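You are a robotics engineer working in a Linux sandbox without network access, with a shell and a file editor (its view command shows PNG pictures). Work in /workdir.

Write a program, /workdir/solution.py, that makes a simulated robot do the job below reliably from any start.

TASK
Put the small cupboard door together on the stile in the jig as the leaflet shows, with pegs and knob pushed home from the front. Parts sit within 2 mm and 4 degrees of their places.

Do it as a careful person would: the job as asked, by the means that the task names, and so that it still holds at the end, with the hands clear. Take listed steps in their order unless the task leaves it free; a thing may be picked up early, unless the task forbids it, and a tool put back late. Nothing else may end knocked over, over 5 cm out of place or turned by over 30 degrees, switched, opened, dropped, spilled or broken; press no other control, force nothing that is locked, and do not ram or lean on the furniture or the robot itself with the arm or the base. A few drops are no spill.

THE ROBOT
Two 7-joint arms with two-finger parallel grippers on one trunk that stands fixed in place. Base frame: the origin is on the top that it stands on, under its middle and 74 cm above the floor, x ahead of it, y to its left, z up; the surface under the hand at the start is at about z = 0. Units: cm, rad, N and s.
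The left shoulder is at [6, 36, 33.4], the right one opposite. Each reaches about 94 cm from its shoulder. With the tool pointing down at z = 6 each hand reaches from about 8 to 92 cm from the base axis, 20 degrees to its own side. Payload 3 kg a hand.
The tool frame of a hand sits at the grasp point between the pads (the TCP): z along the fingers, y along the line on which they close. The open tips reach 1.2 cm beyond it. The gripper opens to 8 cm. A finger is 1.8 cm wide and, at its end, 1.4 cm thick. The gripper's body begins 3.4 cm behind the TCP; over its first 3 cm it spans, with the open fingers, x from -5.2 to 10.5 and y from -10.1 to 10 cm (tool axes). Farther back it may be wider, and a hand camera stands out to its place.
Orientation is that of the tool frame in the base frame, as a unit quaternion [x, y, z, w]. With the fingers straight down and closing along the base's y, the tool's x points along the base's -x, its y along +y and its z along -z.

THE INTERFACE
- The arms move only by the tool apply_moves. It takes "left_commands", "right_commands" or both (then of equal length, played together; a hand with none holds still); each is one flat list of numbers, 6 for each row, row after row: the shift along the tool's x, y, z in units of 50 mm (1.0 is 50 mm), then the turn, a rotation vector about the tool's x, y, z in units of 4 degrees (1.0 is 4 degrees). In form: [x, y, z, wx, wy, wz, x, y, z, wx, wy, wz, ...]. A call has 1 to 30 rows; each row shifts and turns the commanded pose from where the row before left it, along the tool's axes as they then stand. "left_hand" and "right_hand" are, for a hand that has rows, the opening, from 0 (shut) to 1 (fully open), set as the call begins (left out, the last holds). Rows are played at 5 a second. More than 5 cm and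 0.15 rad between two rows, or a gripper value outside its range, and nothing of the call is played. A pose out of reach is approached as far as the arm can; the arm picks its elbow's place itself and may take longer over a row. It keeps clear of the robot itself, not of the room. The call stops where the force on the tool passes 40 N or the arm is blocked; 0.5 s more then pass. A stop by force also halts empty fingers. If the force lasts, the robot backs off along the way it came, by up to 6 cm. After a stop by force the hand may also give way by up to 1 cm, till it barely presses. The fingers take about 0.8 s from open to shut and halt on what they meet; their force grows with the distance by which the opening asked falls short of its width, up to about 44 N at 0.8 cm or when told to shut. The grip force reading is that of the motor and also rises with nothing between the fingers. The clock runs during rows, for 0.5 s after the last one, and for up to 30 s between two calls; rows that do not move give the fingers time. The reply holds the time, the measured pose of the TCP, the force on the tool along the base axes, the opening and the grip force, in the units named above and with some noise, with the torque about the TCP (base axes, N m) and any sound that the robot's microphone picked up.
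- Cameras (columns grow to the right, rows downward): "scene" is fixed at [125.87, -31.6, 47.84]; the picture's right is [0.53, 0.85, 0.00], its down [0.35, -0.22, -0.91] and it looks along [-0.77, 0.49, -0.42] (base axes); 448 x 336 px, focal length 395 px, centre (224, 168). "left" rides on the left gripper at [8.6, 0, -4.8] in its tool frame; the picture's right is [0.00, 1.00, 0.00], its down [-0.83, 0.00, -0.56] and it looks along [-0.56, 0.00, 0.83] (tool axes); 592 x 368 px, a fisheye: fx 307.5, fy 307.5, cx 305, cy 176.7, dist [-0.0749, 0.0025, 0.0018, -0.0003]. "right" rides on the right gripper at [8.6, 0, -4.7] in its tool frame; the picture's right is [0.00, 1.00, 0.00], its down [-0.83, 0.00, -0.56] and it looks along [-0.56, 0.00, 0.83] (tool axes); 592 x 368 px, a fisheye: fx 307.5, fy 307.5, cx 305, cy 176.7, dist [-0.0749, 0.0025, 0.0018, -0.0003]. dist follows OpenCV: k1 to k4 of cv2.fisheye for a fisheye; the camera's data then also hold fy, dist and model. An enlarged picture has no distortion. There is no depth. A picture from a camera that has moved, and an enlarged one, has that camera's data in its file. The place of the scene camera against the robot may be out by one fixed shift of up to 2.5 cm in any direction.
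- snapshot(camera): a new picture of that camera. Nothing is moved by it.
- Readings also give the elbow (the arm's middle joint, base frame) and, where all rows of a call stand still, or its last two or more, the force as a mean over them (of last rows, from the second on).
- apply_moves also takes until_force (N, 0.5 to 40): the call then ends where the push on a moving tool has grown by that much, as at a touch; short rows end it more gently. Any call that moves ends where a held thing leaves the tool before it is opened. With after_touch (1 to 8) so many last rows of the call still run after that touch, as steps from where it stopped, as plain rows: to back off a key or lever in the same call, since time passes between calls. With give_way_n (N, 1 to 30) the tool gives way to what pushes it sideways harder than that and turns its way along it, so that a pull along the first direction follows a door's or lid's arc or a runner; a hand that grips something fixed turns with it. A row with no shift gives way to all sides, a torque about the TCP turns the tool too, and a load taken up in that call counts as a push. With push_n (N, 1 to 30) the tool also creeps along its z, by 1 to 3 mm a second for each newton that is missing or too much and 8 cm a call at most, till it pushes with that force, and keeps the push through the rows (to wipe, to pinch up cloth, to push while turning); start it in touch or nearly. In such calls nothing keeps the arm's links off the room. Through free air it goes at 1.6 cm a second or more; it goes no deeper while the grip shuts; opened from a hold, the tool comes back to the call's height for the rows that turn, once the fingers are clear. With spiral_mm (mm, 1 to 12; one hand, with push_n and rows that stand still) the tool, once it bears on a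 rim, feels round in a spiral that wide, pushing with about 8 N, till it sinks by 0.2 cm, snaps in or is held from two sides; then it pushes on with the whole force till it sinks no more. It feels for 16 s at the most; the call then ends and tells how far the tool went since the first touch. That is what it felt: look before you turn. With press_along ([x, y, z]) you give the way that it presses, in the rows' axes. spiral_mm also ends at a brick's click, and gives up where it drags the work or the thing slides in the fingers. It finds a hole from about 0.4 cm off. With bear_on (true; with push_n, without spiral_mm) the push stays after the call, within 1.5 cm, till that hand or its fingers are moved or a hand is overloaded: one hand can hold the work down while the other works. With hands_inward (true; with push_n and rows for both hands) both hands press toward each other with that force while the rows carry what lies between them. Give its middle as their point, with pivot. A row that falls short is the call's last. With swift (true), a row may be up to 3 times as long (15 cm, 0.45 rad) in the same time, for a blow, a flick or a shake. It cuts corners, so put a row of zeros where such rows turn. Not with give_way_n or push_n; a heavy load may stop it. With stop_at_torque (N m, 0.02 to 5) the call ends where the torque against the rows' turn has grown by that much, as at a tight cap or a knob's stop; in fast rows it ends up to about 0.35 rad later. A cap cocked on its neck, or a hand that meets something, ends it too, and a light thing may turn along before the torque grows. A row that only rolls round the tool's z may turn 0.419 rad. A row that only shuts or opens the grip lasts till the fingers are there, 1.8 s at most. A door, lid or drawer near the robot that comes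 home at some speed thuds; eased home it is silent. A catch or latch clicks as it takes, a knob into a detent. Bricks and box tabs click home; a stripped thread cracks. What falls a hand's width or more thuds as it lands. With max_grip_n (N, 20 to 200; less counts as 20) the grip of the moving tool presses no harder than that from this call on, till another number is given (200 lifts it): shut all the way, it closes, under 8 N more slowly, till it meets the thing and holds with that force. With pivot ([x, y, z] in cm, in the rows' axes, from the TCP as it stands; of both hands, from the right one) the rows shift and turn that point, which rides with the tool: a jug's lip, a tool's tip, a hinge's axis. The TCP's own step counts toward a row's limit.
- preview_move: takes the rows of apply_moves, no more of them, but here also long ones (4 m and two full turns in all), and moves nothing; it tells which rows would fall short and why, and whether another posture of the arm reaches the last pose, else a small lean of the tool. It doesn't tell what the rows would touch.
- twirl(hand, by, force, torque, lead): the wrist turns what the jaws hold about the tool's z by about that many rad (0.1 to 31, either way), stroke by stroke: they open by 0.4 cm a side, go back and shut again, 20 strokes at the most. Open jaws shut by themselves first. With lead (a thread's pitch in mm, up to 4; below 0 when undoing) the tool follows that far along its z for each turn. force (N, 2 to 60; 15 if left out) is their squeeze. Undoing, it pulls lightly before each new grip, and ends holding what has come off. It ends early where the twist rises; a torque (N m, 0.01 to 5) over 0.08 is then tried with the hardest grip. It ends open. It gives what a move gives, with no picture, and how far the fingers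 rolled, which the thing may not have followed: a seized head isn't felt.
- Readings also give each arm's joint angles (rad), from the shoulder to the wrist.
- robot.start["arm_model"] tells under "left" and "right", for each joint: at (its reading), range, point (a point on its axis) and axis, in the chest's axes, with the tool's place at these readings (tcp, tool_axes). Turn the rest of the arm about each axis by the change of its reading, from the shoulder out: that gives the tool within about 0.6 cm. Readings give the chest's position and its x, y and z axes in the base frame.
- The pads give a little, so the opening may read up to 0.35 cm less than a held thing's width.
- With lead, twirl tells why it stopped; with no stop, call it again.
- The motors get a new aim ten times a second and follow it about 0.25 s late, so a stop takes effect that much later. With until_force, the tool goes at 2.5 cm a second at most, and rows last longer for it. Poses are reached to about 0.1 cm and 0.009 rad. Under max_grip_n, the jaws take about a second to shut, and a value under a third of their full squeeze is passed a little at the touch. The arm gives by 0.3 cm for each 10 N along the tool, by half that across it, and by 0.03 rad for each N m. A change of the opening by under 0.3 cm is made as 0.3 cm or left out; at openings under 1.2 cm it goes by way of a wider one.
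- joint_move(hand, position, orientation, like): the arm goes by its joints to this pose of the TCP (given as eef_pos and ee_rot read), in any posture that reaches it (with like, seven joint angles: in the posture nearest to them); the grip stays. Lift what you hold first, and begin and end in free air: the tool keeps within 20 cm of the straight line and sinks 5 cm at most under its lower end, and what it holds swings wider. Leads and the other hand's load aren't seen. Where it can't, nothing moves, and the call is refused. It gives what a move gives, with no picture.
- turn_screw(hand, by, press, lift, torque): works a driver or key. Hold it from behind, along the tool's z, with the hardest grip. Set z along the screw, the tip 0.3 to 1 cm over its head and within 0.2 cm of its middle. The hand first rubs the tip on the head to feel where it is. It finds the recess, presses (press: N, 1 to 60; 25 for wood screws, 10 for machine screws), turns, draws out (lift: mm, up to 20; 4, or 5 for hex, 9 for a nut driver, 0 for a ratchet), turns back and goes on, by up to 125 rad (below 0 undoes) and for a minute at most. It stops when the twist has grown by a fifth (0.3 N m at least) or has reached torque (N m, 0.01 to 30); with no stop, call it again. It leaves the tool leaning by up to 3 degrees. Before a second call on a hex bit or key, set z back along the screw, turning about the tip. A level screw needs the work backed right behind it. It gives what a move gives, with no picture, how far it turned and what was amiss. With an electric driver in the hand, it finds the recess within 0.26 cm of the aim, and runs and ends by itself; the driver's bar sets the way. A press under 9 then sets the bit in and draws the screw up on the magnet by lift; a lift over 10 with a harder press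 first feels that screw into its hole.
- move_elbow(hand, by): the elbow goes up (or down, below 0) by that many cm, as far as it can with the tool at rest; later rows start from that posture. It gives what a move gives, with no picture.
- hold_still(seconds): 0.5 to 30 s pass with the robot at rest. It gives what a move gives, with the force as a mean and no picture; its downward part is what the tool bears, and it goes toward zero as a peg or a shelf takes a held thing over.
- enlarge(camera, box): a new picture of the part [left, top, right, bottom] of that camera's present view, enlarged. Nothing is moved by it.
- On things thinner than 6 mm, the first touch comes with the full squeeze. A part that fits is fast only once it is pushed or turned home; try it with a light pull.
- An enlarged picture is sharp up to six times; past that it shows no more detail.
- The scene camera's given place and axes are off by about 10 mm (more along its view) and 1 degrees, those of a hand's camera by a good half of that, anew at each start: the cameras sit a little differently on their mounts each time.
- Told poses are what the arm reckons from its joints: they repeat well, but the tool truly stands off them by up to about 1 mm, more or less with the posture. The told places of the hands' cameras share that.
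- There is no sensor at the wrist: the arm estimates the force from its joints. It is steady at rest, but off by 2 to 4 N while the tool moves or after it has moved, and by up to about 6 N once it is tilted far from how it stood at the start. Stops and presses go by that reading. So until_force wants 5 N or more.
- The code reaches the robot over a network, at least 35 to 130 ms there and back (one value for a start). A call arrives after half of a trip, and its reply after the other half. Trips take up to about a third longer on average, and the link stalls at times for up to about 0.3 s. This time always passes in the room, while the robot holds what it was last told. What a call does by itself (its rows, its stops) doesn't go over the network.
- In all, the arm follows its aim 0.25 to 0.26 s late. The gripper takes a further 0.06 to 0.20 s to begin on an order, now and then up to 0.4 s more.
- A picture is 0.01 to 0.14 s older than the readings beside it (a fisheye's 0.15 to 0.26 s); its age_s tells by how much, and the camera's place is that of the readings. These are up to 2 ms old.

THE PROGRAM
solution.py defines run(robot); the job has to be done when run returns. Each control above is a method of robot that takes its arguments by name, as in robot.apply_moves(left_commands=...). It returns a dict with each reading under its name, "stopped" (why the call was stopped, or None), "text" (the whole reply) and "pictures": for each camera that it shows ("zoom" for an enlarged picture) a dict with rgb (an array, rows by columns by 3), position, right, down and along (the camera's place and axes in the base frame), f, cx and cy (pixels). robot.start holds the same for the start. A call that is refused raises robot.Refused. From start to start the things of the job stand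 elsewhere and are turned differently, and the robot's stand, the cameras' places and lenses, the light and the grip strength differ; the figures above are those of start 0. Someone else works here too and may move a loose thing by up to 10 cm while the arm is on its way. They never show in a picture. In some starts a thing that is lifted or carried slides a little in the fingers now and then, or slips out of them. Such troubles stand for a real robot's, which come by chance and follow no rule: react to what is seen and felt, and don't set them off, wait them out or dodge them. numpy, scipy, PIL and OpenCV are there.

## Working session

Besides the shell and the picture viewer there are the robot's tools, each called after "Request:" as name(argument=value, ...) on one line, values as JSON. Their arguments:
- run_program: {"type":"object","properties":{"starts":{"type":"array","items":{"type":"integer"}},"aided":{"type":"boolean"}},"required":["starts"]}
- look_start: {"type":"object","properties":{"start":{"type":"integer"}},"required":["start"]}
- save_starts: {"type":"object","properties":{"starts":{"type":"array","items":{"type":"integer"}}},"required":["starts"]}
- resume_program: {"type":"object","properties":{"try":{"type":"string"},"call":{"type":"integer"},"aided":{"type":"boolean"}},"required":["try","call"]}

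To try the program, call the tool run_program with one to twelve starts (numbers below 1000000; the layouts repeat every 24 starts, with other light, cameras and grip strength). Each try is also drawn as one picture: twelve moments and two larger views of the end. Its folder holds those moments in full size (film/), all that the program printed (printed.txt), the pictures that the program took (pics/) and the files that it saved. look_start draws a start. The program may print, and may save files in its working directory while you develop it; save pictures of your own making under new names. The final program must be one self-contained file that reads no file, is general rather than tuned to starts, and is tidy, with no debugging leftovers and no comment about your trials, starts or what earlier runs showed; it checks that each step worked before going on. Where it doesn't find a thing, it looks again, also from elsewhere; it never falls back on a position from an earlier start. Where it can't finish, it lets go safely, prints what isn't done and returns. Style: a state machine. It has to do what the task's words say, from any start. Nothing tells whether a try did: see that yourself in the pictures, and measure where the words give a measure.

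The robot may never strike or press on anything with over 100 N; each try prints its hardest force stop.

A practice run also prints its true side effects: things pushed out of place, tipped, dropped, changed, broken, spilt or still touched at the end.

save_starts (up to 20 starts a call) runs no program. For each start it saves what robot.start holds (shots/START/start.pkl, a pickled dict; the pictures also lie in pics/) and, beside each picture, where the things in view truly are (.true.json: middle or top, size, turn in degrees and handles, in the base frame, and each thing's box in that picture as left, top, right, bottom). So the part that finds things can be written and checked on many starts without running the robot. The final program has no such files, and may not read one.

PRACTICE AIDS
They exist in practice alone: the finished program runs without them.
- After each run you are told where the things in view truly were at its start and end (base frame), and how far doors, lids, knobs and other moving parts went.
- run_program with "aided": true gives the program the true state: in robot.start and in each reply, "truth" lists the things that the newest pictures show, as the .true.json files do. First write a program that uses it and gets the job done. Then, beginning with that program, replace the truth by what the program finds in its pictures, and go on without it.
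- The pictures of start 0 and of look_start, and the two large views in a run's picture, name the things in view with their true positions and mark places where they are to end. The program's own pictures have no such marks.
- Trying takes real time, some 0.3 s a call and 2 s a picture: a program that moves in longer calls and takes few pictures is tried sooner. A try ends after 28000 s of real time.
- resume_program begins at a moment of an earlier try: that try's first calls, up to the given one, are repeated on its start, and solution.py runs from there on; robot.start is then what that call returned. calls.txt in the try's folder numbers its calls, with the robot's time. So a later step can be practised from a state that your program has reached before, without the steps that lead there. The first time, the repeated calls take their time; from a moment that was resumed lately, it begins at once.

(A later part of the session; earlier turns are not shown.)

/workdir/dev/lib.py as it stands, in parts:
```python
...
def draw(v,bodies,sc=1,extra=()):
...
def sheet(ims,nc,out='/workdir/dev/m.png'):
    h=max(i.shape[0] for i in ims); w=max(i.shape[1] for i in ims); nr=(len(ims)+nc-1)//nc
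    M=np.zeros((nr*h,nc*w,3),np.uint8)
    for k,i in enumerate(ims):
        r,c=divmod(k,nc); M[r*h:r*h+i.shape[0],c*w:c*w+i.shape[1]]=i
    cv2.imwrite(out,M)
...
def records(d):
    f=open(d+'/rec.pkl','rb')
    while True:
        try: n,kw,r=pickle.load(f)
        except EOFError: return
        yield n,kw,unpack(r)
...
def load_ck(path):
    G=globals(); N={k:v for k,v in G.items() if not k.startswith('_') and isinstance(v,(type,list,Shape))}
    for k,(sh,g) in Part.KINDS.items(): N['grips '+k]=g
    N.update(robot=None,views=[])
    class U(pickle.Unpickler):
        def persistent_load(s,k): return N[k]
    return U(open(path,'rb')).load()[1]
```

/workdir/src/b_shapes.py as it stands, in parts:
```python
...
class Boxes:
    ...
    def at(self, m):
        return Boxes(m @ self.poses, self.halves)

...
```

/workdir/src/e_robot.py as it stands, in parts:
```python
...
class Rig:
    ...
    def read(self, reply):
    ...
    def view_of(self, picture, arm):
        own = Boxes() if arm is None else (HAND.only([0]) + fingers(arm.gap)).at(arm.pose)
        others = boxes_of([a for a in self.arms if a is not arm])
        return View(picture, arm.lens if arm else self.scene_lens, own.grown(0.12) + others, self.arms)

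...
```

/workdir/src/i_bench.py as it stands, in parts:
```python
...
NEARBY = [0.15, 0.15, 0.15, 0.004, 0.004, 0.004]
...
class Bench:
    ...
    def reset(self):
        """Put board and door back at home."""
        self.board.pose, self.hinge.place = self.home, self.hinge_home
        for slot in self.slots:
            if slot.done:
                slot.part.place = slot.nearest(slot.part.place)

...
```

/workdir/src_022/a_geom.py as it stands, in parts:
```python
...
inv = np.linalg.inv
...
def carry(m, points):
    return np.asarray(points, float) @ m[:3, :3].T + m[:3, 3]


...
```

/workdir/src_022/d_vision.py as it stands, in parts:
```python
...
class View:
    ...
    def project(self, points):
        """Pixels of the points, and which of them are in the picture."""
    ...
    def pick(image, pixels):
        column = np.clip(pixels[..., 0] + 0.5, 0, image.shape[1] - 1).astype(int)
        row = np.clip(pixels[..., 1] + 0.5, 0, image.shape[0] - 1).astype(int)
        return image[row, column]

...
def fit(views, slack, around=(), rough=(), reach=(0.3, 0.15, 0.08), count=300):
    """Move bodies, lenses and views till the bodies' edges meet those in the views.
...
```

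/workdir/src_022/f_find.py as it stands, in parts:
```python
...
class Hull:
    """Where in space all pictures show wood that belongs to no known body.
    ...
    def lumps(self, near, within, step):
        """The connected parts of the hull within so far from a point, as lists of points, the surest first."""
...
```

```bash
cd /workdir; grep -E '!!!|\] ---|stopped|spiral|sound|Traceback|missing|found|=====|refused|@@@|find|shut|Error' runs/025_start14/log.txt | grep -v RECOVER | cut -c1-150 | awk '{k=$0; sub(/^\[[^]]*\] /,"",k); if(k!=p) print; p=k}'
```

```text
[195 t0] ===== panel right 0.5 True x [-1.     0.    -0.001] z [ 0.001 -0.002 -1.   ] at [-5.01   5.026 15.119]
[204 t301] shut 1.25 1.3 [0.3 0.5 1.1] 21.1
[208 t308] @@@ dropped panel (0, -3, 2, 0.2, 0, 0.2)
[208 t308] !!! trouble in TAKE dropped for practice
[213 t316] --- SURVEY
[243 t367] missing panel 0.1 207
[243 t367] find panel 0.92
[243 t367] found panel [17.248 -5.331  2.189  0.897  1.575  1.576]
[244 t367] ===== panel right 0.4 True x [-1.  0.  0.] z [-0.    -0.002 -1.   ] at [-5.008  5.006 15.124]
[253 t407] shut 1.26 1.3 [-0.2  0.   1.5] 21.3
[257 t414] @@@ dropped panel (-4, 1, 3, -0.2, 0, 0.3)
[257 t414] !!! trouble in TAKE dropped for practice
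[263 t426] --- SURVEY
[293 t472] find weak panel 0.62
[294 t472] --- SEARCH
[318 t527] find weak panel 0.75
[318 t527] found panel [21.314 18.902  1.679 -1.804  0.074 -0.062]
[319 t527] ===== panel right 3.0 False x [-0.844 -0.476  0.248] z [-0.207 -0.137 -0.969] at [20.27  -3.585  3.231]
[332 t556] shut 7.86 7.9 [0.5 0.6 1.6] 18.2
[334 t558] --- HAND_OVER
[347 t578] shut 1.24 1.3 [-0.4  0.3  0.3] 21.1
[383 t626] ===== panel right 1.9 False x [-0.084 -0.996 -0.028] z [ 0.005  0.027 -1.   ] at [21.044 15.739  3.456]
[396 t648] shut 7.87 7.9 [0.3 0.5 1.8] 20.7
[398 t649] --- HAND_OVER
[411 t666] shut 1.26 1.3 [ 0.3 -0.2 -1.3] 21.6
[446 t713] ===== knob stile left 0.4 True x [1. 0. 0.] z [ 0.    -0.002 -1.   ] at [-0.004  5.016 18.624]
[454 t725] shut 1.99 2.0 [-0.8 -0.2  1.8] 21.5
[458 t732] @@@ dropped stile (0, 1, 3, 0.5, 0, 0.1)
[458 t732] !!! trouble in TAKE dropped for practice
[462 t739] --- SURVEY
[492 t784] missing stile 0.15 900
[492 t784] find stile 0.96
[492 t784] found stile [-0.228 -7.491  2.439  1.558  0.093  0.095]
[493 t784] ===== knob stile left 2.6 False x [0.932 0.116 0.343] z [ 0.341  0.031 -0.939] at [-6.186 -8.199  3.22 ]
[501 t820] shut 3.18 3.2 [-0.1  4.3  1.1] 21.0
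[503 t822] --- HAND_OVER
[517 t839] shut 2.01 2.0 [ 0.6 -0.3  2.2] 20.6
[550 t882] ===== peg left 2.0 True x [-0.001 -0.767 -0.641] z [-0.     0.641 -0.767] at [-9.991  2.281  6.494]
[558 t896] shut 1.19 1.3 [0.8 1.5 2.4] 21.4
[562 t902] @@@ dropped peg (0, 0, 0, 0, 0, 0)
[562 t902] !!! trouble in TAKE dropped for practice
[566 t910] --- SURVEY
[597 t953] ===== peg left 2.1 True x [ 0.001 -0.766 -0.643] z [-0.     0.643 -0.766] at [-9.995  2.26   6.485]
[605 t972] shut 1.18 1.3 [1.5 2.7 2.1] 21.1
[609 t979] @@@ dropped peg (-5, -1, 2, 0, 0, 0.5)
[609 t979] !!! trouble in TAKE dropped for practice
[613 t987] --- SURVEY
[643 t1031] find weak peg 0.62
[644 t1031] --- SEARCH
[669 t1087] find peg 0.89
[669 t1087] found peg [ 17.413 -12.666   2.097   1.843   0.387  -2.155]
[670 t1087] ===== peg left 2.3 True x [ 0.001 -0.764 -0.645] z [-0.     0.645 -0.764] at [-9.993  2.282  6.476]
[678 t1103] shut 1.19 1.3 [ 0.3 -0.2  1.3] 20.9
[708 t1143] --- PRESS
[717 t1158] shut 1.19 1.3 [2.2 1.5 1.6] 21.2
[728 t1170] ===== peg left 2.5 True x [ 0.001 -0.764 -0.645] z [-0.     0.645 -0.764] at [10.007  2.295  6.479]
[737 t1187] shut 1.19 1.3 [ 2.5 -2.9 -2.2] 21.3
[741 t1194] @@@ dropped peg (-2, 3, 0, 0, 0, 0)
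[741 t1194] !!! trouble in TAKE dropped for practice
[745 t1202] --- SURVEY
[775 t1249] find weak peg 0.62
[776 t1249] --- SEARCH
[798 t1292] find weak peg 0.62
[828 t1346] !!! trouble in SEARCH a peg is not to be found
[830 t1365] --- SEARCH
[854 t1401] find weak peg 0.62
[884 t1459] !!! trouble in SEARCH a peg is not to be found
[886 t1479] --- SEARCH
[909 t1516] find weak peg 0.62
[939 t1575] !!! trouble in SEARCH a peg is not to be found
[941 t1597] --- SEARCH
[964 t1634] find weak peg 0.62
[994 t1691] !!! trouble in SEARCH a peg is not to be found
[996 t1712] --- SEARCH
[1019 t1747] find weak peg 0.62
[1049 t1808] !!! trouble in SEARCH a peg is not to be found
[1051 t1828] --- SEARCH
[1074 t1864] find weak peg 0.62
[1104 t1919] !!! trouble in SEARCH a peg is not to be found
[1106 t1940] --- SEARCH
[1129 t1976] find weak peg 0.62
[1159 t2037] !!! trouble in SEARCH a peg is not to be found
[1159 t2037] --- GIVE_UP
[1159 t2037] --- FINISH
```

View /workdir/runs/025_start14/film.png

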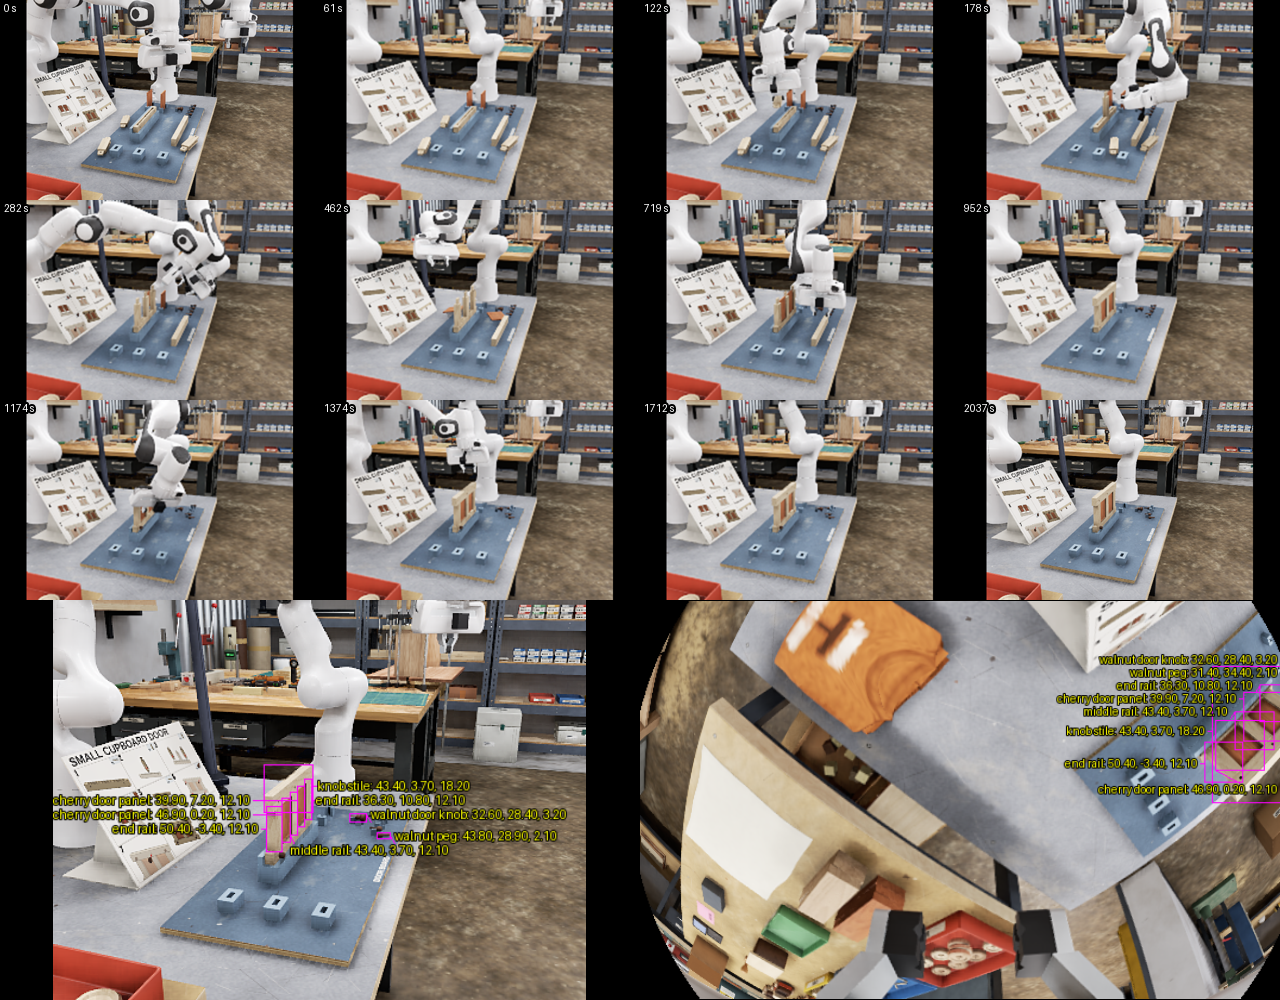

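```bash
cd /workdir; ls runs/025_start14/ck | tr '\n' ' '; ls runs/025_start14/k | grep search.jpg; cat > dev/t40.py <<'E'
exec(open('/workdir/dev/lib.py').read())
def views_of(d,ck,a,b,n0):
    job=load_ck(f'{d}/ck/{ck:04d}.pkl'); rig=job.rig; arms={"left": rig.left, "right": rig.right, "scene": None}; vs=[]
    for n,(name,kw,r) in enumerate(records(d),n0):
        if isinstance(r,str) or n<a: continue
        if n>b: break
        rig.read(r)
        if name=='enlarge': vs.append(rig.view_of(r['pictures']['zoom'],arms[kw['camera']]))
    return job,vs
if __name__=='__main__':
    job,vs=views_of('/workdir/runs/025_start14',775,777,798,194); b=job.bench; b.reset()
    fit(vs, {b.board: None, b.hinge: None, **dict.fromkeys(vs, NEARBY)}, b.bodies, reach=(0.3, 0.15))
    near=b.lost[0].near; print(carry(inv(b.board.pose),near), len(vs))
    true=carry(b.board.pose,[30.1,-8.06,2.1])
    ims=[]
    for v in vs:
        im=draw(v,b.bodies,2); p=v.project(true[None])[0][0]*2; x,y=p.astype(int); im=np.pad(im,((200,200),(200,200),(0,0)))
        ims.append(im[max(y,0):y+400,max(x,0):x+400])
    sheet(ims,4)
    hull=Hull(vs,b.board,b.bodies); print(hull.at(true[None]),[ (v.pick(m,v.project(true[None])[0])) for v,m in zip(vs,hull.maps)])
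    for l in hull.lumps(near,20,.62): print(len(l),carry(inv(b.board.pose),l.mean(axis=0)))
E
OMP_NUM_THREADS=1 python3 dev/t40.py
```

```text
0194.pkl 0213.pkl 0243.pkl 0263.pkl 0293.pkl 0318.pkl 0333.pkl 0351.pkl 0382.pkl 0397.pkl 0415.pkl 0445.pkl 0462.pkl 0492.pkl 0502.pkl 0521.pkl 0549.pkl 0566.pkl 0596.pkl 0613.pkl 0643.pkl 0669.pkl 0727.pkl 0745.pkl 0775.pkl 0829.pkl 0885.pkl 0940.pkl 0995.pkl 1050.pkl 1105.pkl 0318_search.jpg
0669_search.jpg
0798_search.jpg
0854_search.jpg
0909_search.jpg
0964_search.jpg
1019_search.jpg
1074_search.jpg
1129_search.jpg
[30.217 -8.346  9.128] 6
[1.] [array([[0., 1., 1.]], dtype=float32), array([[0., 1., 1.]], dtype=float32), array([[0., 1., 1.]], dtype=float32), array([[0., 1., 1.]], dtype=float32), array([[0., 1., 1.]], dtype=float32), array([[0., 1., 1.]], dtype=float32)]
11 [30.339 -8.924  2.078]
14 [ 28.064 -20.14   11.394]
10 [ 20.819 -20.76   13.706]
9 [ 29.782 -20.76   13.864]
7 [ 32.183 -19.52    9.623]
2 [ 13.627 -19.52    8.56 ]
```

View /workdir/dev/m.png

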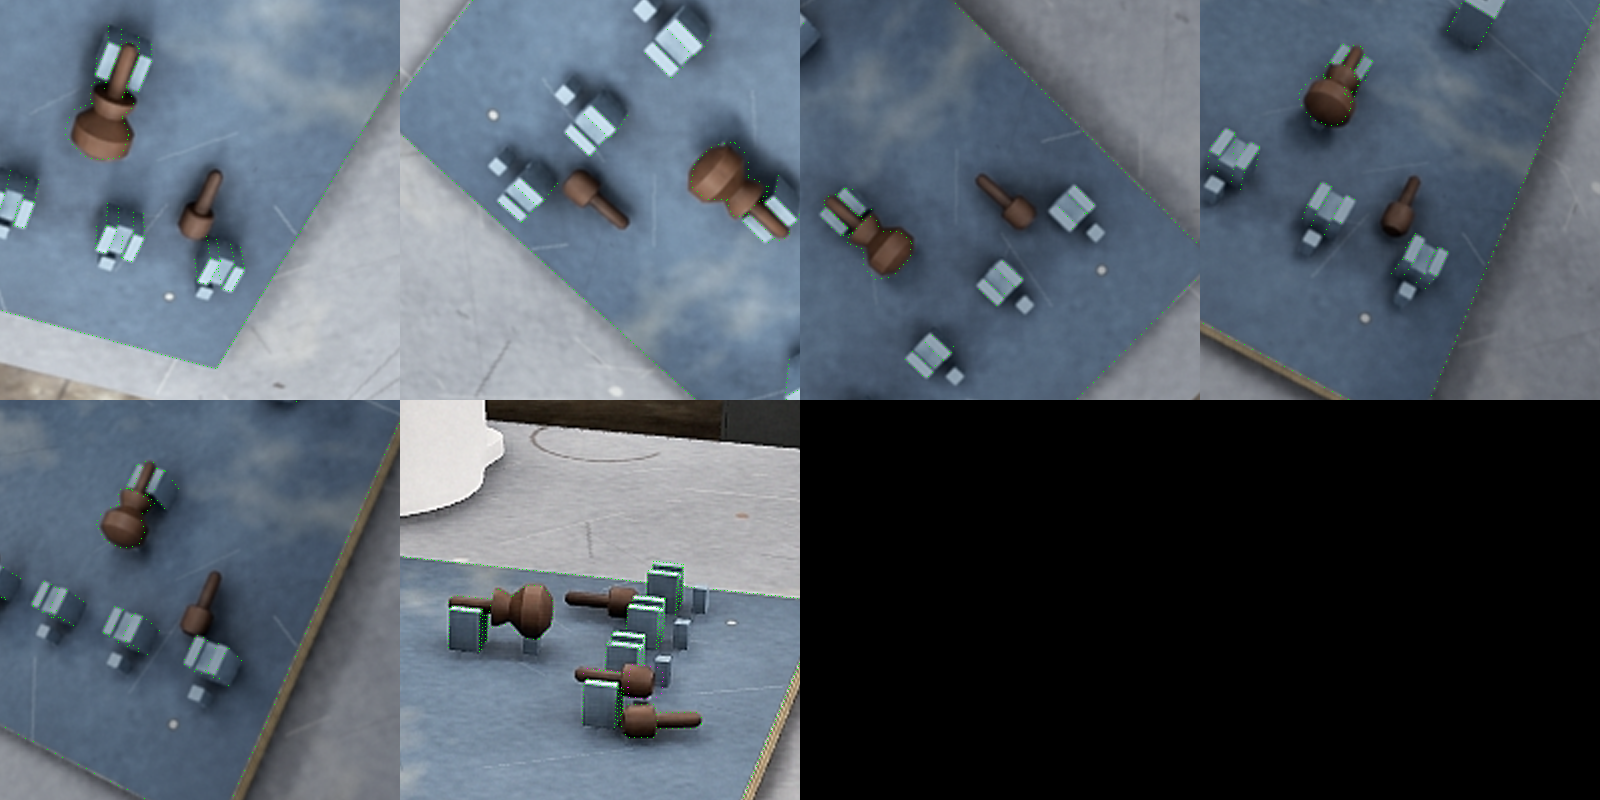

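```bash
cd /workdir; ls; wc -l src/*; cat dev/t40.py; cat src/f_find.py
```

```text
__pycache__
dev
pics
runs
shots
solution.py
src
src_018
src_019
src_022
start0
   156 src/a_geom.py
   210 src/b_shapes.py
   127 src/c_models.py
   241 src/d_vision.py
   332 src/e_robot.py
   232 src/f_find.py
   332 src/g_grips.py
   118 src/h_door.py
   408 src/i_bench.py
   536 src/j_job.py
  2692 total
exec(open('/workdir/dev/lib.py').read())
def views_of(d,ck,a,b,n0):
    job=load_ck(f'{d}/ck/{ck:04d}.pkl'); rig=job.rig; arms={"left": rig.left, "right": rig.right, "scene": None}; vs=[]
    for n,(name,kw,r) in enumerate(records(d),n0):
        if isinstance(r,str) or n<a: continue
        if n>b: break
        rig.read(r)
        if name=='enlarge': vs.append(rig.view_of(r['pictures']['zoom'],arms[kw['camera']]))
    return job,vs
if __name__=='__main__':
    job,vs=views_of('/workdir/runs/025_start14',775,777,798,194); b=job.bench; b.reset()
    fit(vs, {b.board: None, b.hinge: None, **dict.fromkeys(vs, NEARBY)}, b.bodies, reach=(0.3, 0.15))
    near=b.lost[0].near; print(carry(inv(b.board.pose),near), len(vs))
    true=carry(b.board.pose,[30.1,-8.06,2.1])
    ims=[]
    for v in vs:
        im=draw(v,b.bodies,2); p=v.project(true[None])[0][0]*2; x,y=p.astype(int); im=np.pad(im,((200,200),(200,200),(0,0)))
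        ims.append(im[max(y,0):y+400,max(x,0):x+400])
    sheet(ims,4)
    hull=Hull(vs,b.board,b.bodies); print(hull.at(true[None]),[ (v.pick(m,v.project(true[None])[0])) for v,m in zip(vs,hull.maps)])
    for l in hull.lumps(near,20,.62): print(len(l),carry(inv(b.board.pose),l.mean(axis=0)))


# ----------------------------------------------------------------------------
# Finding things
# ----------------------------------------------------------------------------
def on_table(places):
    """Poses from rows of x, y and turn."""
    places = np.atleast_2d(places)
    m = np.tile(np.eye(4), (len(places), 1, 1))
    m[:, 0, 0] = m[:, 1, 1] = np.cos(places[:, 2])
    m[:, 1, 0], m[:, 0, 1] = np.sin(places[:, 2]), -np.sin(places[:, 2])
    m[:, :2, 3] = places[:, :2]
    return m


def likeness(views, images, poses, points, pattern):
    """How well the images, read at the points of each pose, follow the pattern (-1 to 1)."""
    score = np.zeros(len(poses))
    for first in range(0, len(poses), 2000):
        part = poses[first:first + 2000]
        world = points @ part[:, :3, :3].transpose(0, 2, 1) + part[:, None, :3, 3]
        total, weight = 0, 0.35 * len(points)
        for view, image in zip(views, images):
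            pixels, seen = view.project(world)
            values = view.pick(image, pixels)
            count = np.maximum(seen.sum(axis=1), 1)
            a = (values - ((values * seen).sum(axis=1) / count)[:, None]) * seen
            b = (pattern - ((pattern * seen).sum(axis=1) / count)[:, None]) * seen
            total += count * (a * b).sum(axis=1) / np.sqrt(
                ((a * a).sum(axis=1) + 0.002 * count) * ((b * b).sum(axis=1) + 0.05 * count))
            weight += count
        score[first:first + 2000] = total / weight
    return score


def climb(score, places, spread, rng, rounds=7, width=20):
    """The best place near the most promising ones, and its score."""
    values = score(places)
    for k in range(rounds):
        best = np.argsort(-values)[:max(3, width - 4 * k)]
        trials = np.repeat(places[best], 30, axis=0)
        trials += rng.normal(size=trials.shape) * spread * 0.7 ** k
        places, values = np.vstack([places[best], trials]), np.concatenate([values[best], score(trials)])
    return places[values.argmax()], values.max()


def edge_maps(view, reach):
    """For four directions, how near each pixel is to an edge across that direction (0 to 1)."""
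    right, down = (cv2.Sobel(view.layers, cv2.CV_32F, k, 1 - k, scale=0.25) for k in (1, 0))
    maps = []
    for angle in np.arange(4) * math.pi / 4:
        across = norm(math.cos(angle) * right + math.sin(angle) * down, axis=2)
        aslant = norm(math.cos(angle) * down - math.sin(angle) * right, axis=2)
        edge = (across > FAINT + 0.015) & (across > 1.3 * aslant)
        maps.append(np.exp(-cv2.distanceTransform((~edge).astype(np.uint8), cv2.DIST_L2, 3) / reach))
    return np.array(maps)


def seek(views, body, pivot, spread, slack, around, rng):
    """Search round the body's pose, so far in the pivot's frame, and fit it where its edges match best.

    Returns the share of its edge points that lie on an edge.
    """
    start, screens, probes = body.pose, boxes_of(set(around) | {body}), []
    for view in views:
        points, normals = view.outline(body, screens, 80)
        if len(points) > 10:
            directions = np.round(np.arctan2(normals[:, 1], normals[:, 0]) / (math.pi / 4)).astype(int) % 4
            probes.append((view, points, directions, edge_maps(view, 0.15 * view.f / norm(body.middle - view.eye))))

    def score(steps):
        poses, total = pivot @ twist(steps) @ inv(pivot) @ start, np.zeros(len(steps))
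        for view, points, directions, maps in probes:
            pixels, seen = view.project(points @ poses[:, :3, :3].transpose(0, 2, 1) + poses[:, None, :3, 3])
            column, row = (np.where(seen[..., None], pixels, 0) + 0.5).astype(int).transpose(2, 0, 1)
            total += np.where(seen, maps[directions, row, column], 0.35).mean(axis=1)
        return total

    trials = []
    for wide in (0, 0.4, 1, 1):
        step = np.zeros(6)
        if wide:
            step, _ = climb(score, wide * rng.uniform(-1, 1, (2500, 6)) * spread, 0.1 * np.array(spread), rng, 5)
        body.pose = pivot @ twist(step) @ inv(pivot) @ start
        share, count = fit(views, {body: (pivot, slack)}, around, reach=(0.3, 0.15, 0.08), count=150)[body]
        trials.append((share * min(1, count / 40), body.pose))
        if trials[-1][0] > 0.82:
            break
    share, body.pose = max(trials, key=lambda trial: trial[0])
    log("seek", body.kind, [round(t[0], 2) for t in trials], untwist(inv(pivot) @ body.pose @ inv(start) @ pivot))  # DBG
    return share


def find_board(views, rng, near=None):
    """The board's pose from its colours: blue within its rim, wood in the jig, cherry in the racks."""
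    blue = np.vstack([grid(np.arange(-33, 34, 6), (-15, -5, 0, 10, 15), [DECK]),
                      grid((-33, 33), np.arange(-12, 13, 4), [DECK])])
    table = np.vstack([grid(np.arange(-33, 34, 4), (-19.5, 19.5), [DECK]),
                       grid((-37.5, 37.5), np.arange(-16, 17, 3), [DECK])])
    wood = np.vstack([grid(np.arange(-11, 12, 2), [5], [7.2]), grid(np.arange(-11, 12, 3), [-11], [3.4])])
    cherry = grid((23, 25, 27), (4, 11.5), (6, 9))
    points = np.vstack([blue, table, wood, cherry])
    pattern = np.repeat([-1.0, 0.2, 1.0, 2.0], [len(blue), len(table), len(wood), len(cherry)])
    images = [cv2.GaussianBlur(np.clip(v.warmth, -0.45, 0.3), (0, 0), v.f / 200) for v in views]
    if near is None:
        places = grid(np.arange(20, 85, 3.5), np.arange(-45, 46, 3.5), np.arange(0, 360, 7.5) * DEG)
    else:
        places = grid(np.arange(-12, 13, 2), np.arange(-12, 13, 2), np.arange(-12, 13, 3) * DEG)
        places += near[0, 3], near[1, 3], math.atan2(near[1, 0], near[0, 0])
    place, score = climb(lambda p: likeness(views, images, on_table(p), points, pattern),
                         places, np.array([1.5, 1.5, 0.05]), rng)
    return on_table(place)[0], score


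def find_leaflet(views, board, rng):
    """The leaflet behind the board: a white sheet against all that is round it."""
    rings = [np.vstack([grid(np.arange(-20, 21, 2), (-out, 29.7 + out), [0]),
                        grid((-21 - out, 21 + out), np.arange(1, 29, 2), [0])]) for out in (-1.2, -0.4, 0.4, 1.2)]
    points = carry(LEAFLET_SLOPE, np.vstack(rings))
    pattern = np.repeat([1.0, -1.0], len(points) // 2)
    images = [cv2.GaussianBlur(np.log(v.light + 12) + np.minimum(v.warmth, 0.08), (0, 0), v.f / 200) for v in views]
    places = grid(np.arange(-24, 25, 2), np.arange(14, 42, 1.5), np.arange(-30, 31, 4) * DEG)
    place, score = climb(lambda p: likeness(views, images, board.pose @ on_table(p), points, pattern),
                         places, np.array([1.0, 1.0, 0.03]), rng)
    return board.pose @ on_table(place)[0], score


class Hull:
    """Where in space all pictures show wood that belongs to no known body.

    The floor is as warm as wood, so only wood seen against the board, the table round it or,
    for less, the leaflet counts as proof.
    """

    def __init__(self, views, board, known):
        self.views, self.board, self.maps = views, board, []
        self.solids = boxes_of(known) + Boxes.span(both(99), both(99), (-9, 0)).at(board.pose)
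        raised = boxes_of([b for b in known if b.kind != "leaflet"])
        raised = raised.only(raised.halves[:, 0] < 30).grown(0.05)
        ground = Boxes.span((-56, 48), (-21, 36), (-0.1, 0)).at(board.pose)
        for view in views:
            shown = view.valid & ~view.covered(raised + view.robot_boxes)
            paper = view.covered(boxes_of([b for b in known if b.kind == "leaflet"]))
            pale = view.blue(board, known) + 0.26
            if (paper & shown).sum() > 2000:
                pale = np.where(paper, np.clip(np.percentile(view.warmth[paper & shown], 35), pale, pale + 0.08), pale)
            wood = np.clip((view.warmth - pale) / 0.1, 0, 1)
            doubt = np.log(0.2 + 0.8 * cv2.dilate(wood, np.ones((2, 2))))
            proof = np.where(paper, 0.3, view.covered(ground))
            self.maps.append((np.dstack([doubt, proof, np.ones_like(proof)]) * shown[..., None]).astype(np.float32))

    def at(self, points, enough=2):
        """How sure the pictures are of wood at each point (0 to 1), if so many proofs are enough."""
        total = 0
        for view, image in zip(self.views, self.maps):
            pixels, seen = view.project(points)
            total = total + seen[..., None] * view.pick(image, pixels)
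        return np.exp(total[..., 0]) * np.minimum(total[..., 1] / enough, 1) * np.clip((total[..., 2] - 1) / 2, 0, 1)

    def filling(self, poses, inner, outer=None):
        """How well a shape with these inner and outer points fills the hull at each pose."""
        spots = inner @ poses[:, :3, :3].transpose(0, 2, 1) + poses[:, None, :3, 3]
        if outer is None:
            return self.at(spots).mean(axis=1)
        flat = spots.reshape(-1, 3)
        near = self.solids.only(self.solids.distances(flat[::97]).min(axis=1) < 2)
        free = (near.distances(flat).min(axis=0, initial=1) > -0.05).reshape(spots.shape[:2])
        return (self.at(spots) * free).mean(axis=1) - 0.6 * self.filling(poses, outer)

    def lumps(self, near, within, step):
        """The connected parts of the hull within so far from a point, as lists of points, the surest first."""
        middle = carry(inv(self.board.pose), near)
        cells = [np.arange(max(m - within, low), min(m + within, high), step)
                 for m, low, high in zip(middle, (-52, -22), (46, 36))]
        points = carry(self.board.pose, np.stack(np.meshgrid(*cells, np.arange(0.5, 16, step)), axis=-1))
        inside = self.at(points) > 0.4
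        inside[inside] = self.solids.distances(points[inside]).min(axis=0) > 0.25
        labels, count = ndimage.label(inside, np.ones((3, 3, 3)))
        return sorted((points[labels == k + 1] for k in range(count)),
                      key=lambda lump: -np.sort(self.at(lump, len(self.views)))[-50:].sum())

    def guesses(self, shape, lump, rng):
        """The likeliest poses of the shape in a lump."""
        inner, outer = shape.probes(0.2, 60), shape.probes(-0.6, 40)
        seeds = rng.permutation(lump)[:200]
        poses = np.tile(TURNS, (len(seeds), 1, 1))
        poses[:, :3, 3] = np.repeat(seeds, len(TURNS), axis=0)
        poses = poses[np.argsort(-self.filling(poses, 0.8 * inner[:3]))[:5000]]
        poses = poses[np.argsort(-self.filling(poses, inner[:20]))[:800]]
        scores, found = self.filling(poses, inner, outer), []
        for _ in range(4):
            start = poses[scores.argmax()]
            scores[(norm(poses[:, :3, 3] - start[:3, 3], axis=1) < 0.3 * norm(inner[0]))
                   & (np.abs(np.einsum("nab,ab->nb", poses[:, :3, :3], start[:3, :3])).min(axis=1) > 0.8)] = -1
            best, score = climb(lambda p: self.filling(start @ twist(p), inner, outer), np.zeros((1, 6)),
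                                np.array([0.4, 0.4, 0.4, 0.1, 0.1, 0.1]), rng, 6, 4)
            if score > 0.35:
                found.append(start @ twist(best))
        return found


TURNS = np.array([turn(Z, a) @ m for a in np.arange(0, 360, 12) * DEG for m in (np.eye(4), turn(X, 90 * DEG), turn(Y, 90 * DEG))]
                 + [pose(m) for m in Rotation.random(200, 1).as_matrix()])


def levelled(m):
    """The pose tipped so that its most upright axis is plumb."""
    axis = m[:3, np.abs(m[2, :3]).argmax()]
    tip = Rotation.align_vectors([np.sign(axis[2]) * Z], [axis])[0].as_matrix()
    return pose(tip @ m[:3, :3], m[:3, 3])


def find_part(kind, shape, views, board, known, rng, near, within):
    """The pose of a shape, lying anyhow so far from a point, that the known bodies do not account for; or None."""
    extent = np.ptp(shape.edges[:, 0], axis=0)
    step, hull = min(1.0, 0.2 * extent.max()), Hull(views, board, known)
    lumps = [lump for lump in hull.lumps(near, within, step) if len(lump) * step ** 3 > 0.12 * extent.prod()]
    best, found = 0.62, None
    for lump in lumps[:1] + lumps[:2] + lumps[:4] + lumps[:2]:
        for m in hull.guesses(shape, lump, rng):
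            for start in (m, levelled(m), levelled(m) @ turn(np.eye(3)[extent.argmax()], 90 * DEG)):
                body = Body(kind, shape, start)
                share, count = fit(views, {body: [0.6, 0.6, 0.6, 0.15, 0.15, 0.15]}, known,
                                   reach=(0.7, 0.35, 0.15), count=60)[body]
                share *= min(1, count / 120)
                if share > best and shape.boxes.gaps(body.pose[None], hull.solids)[0] > -0.4:
                    best, found = share, body.pose
            if best > 0.8:
                log("find", kind, round(best, 2))  # DBG
                return found
    log("find weak", kind, round(best, 2))  # DBG
    return found
```

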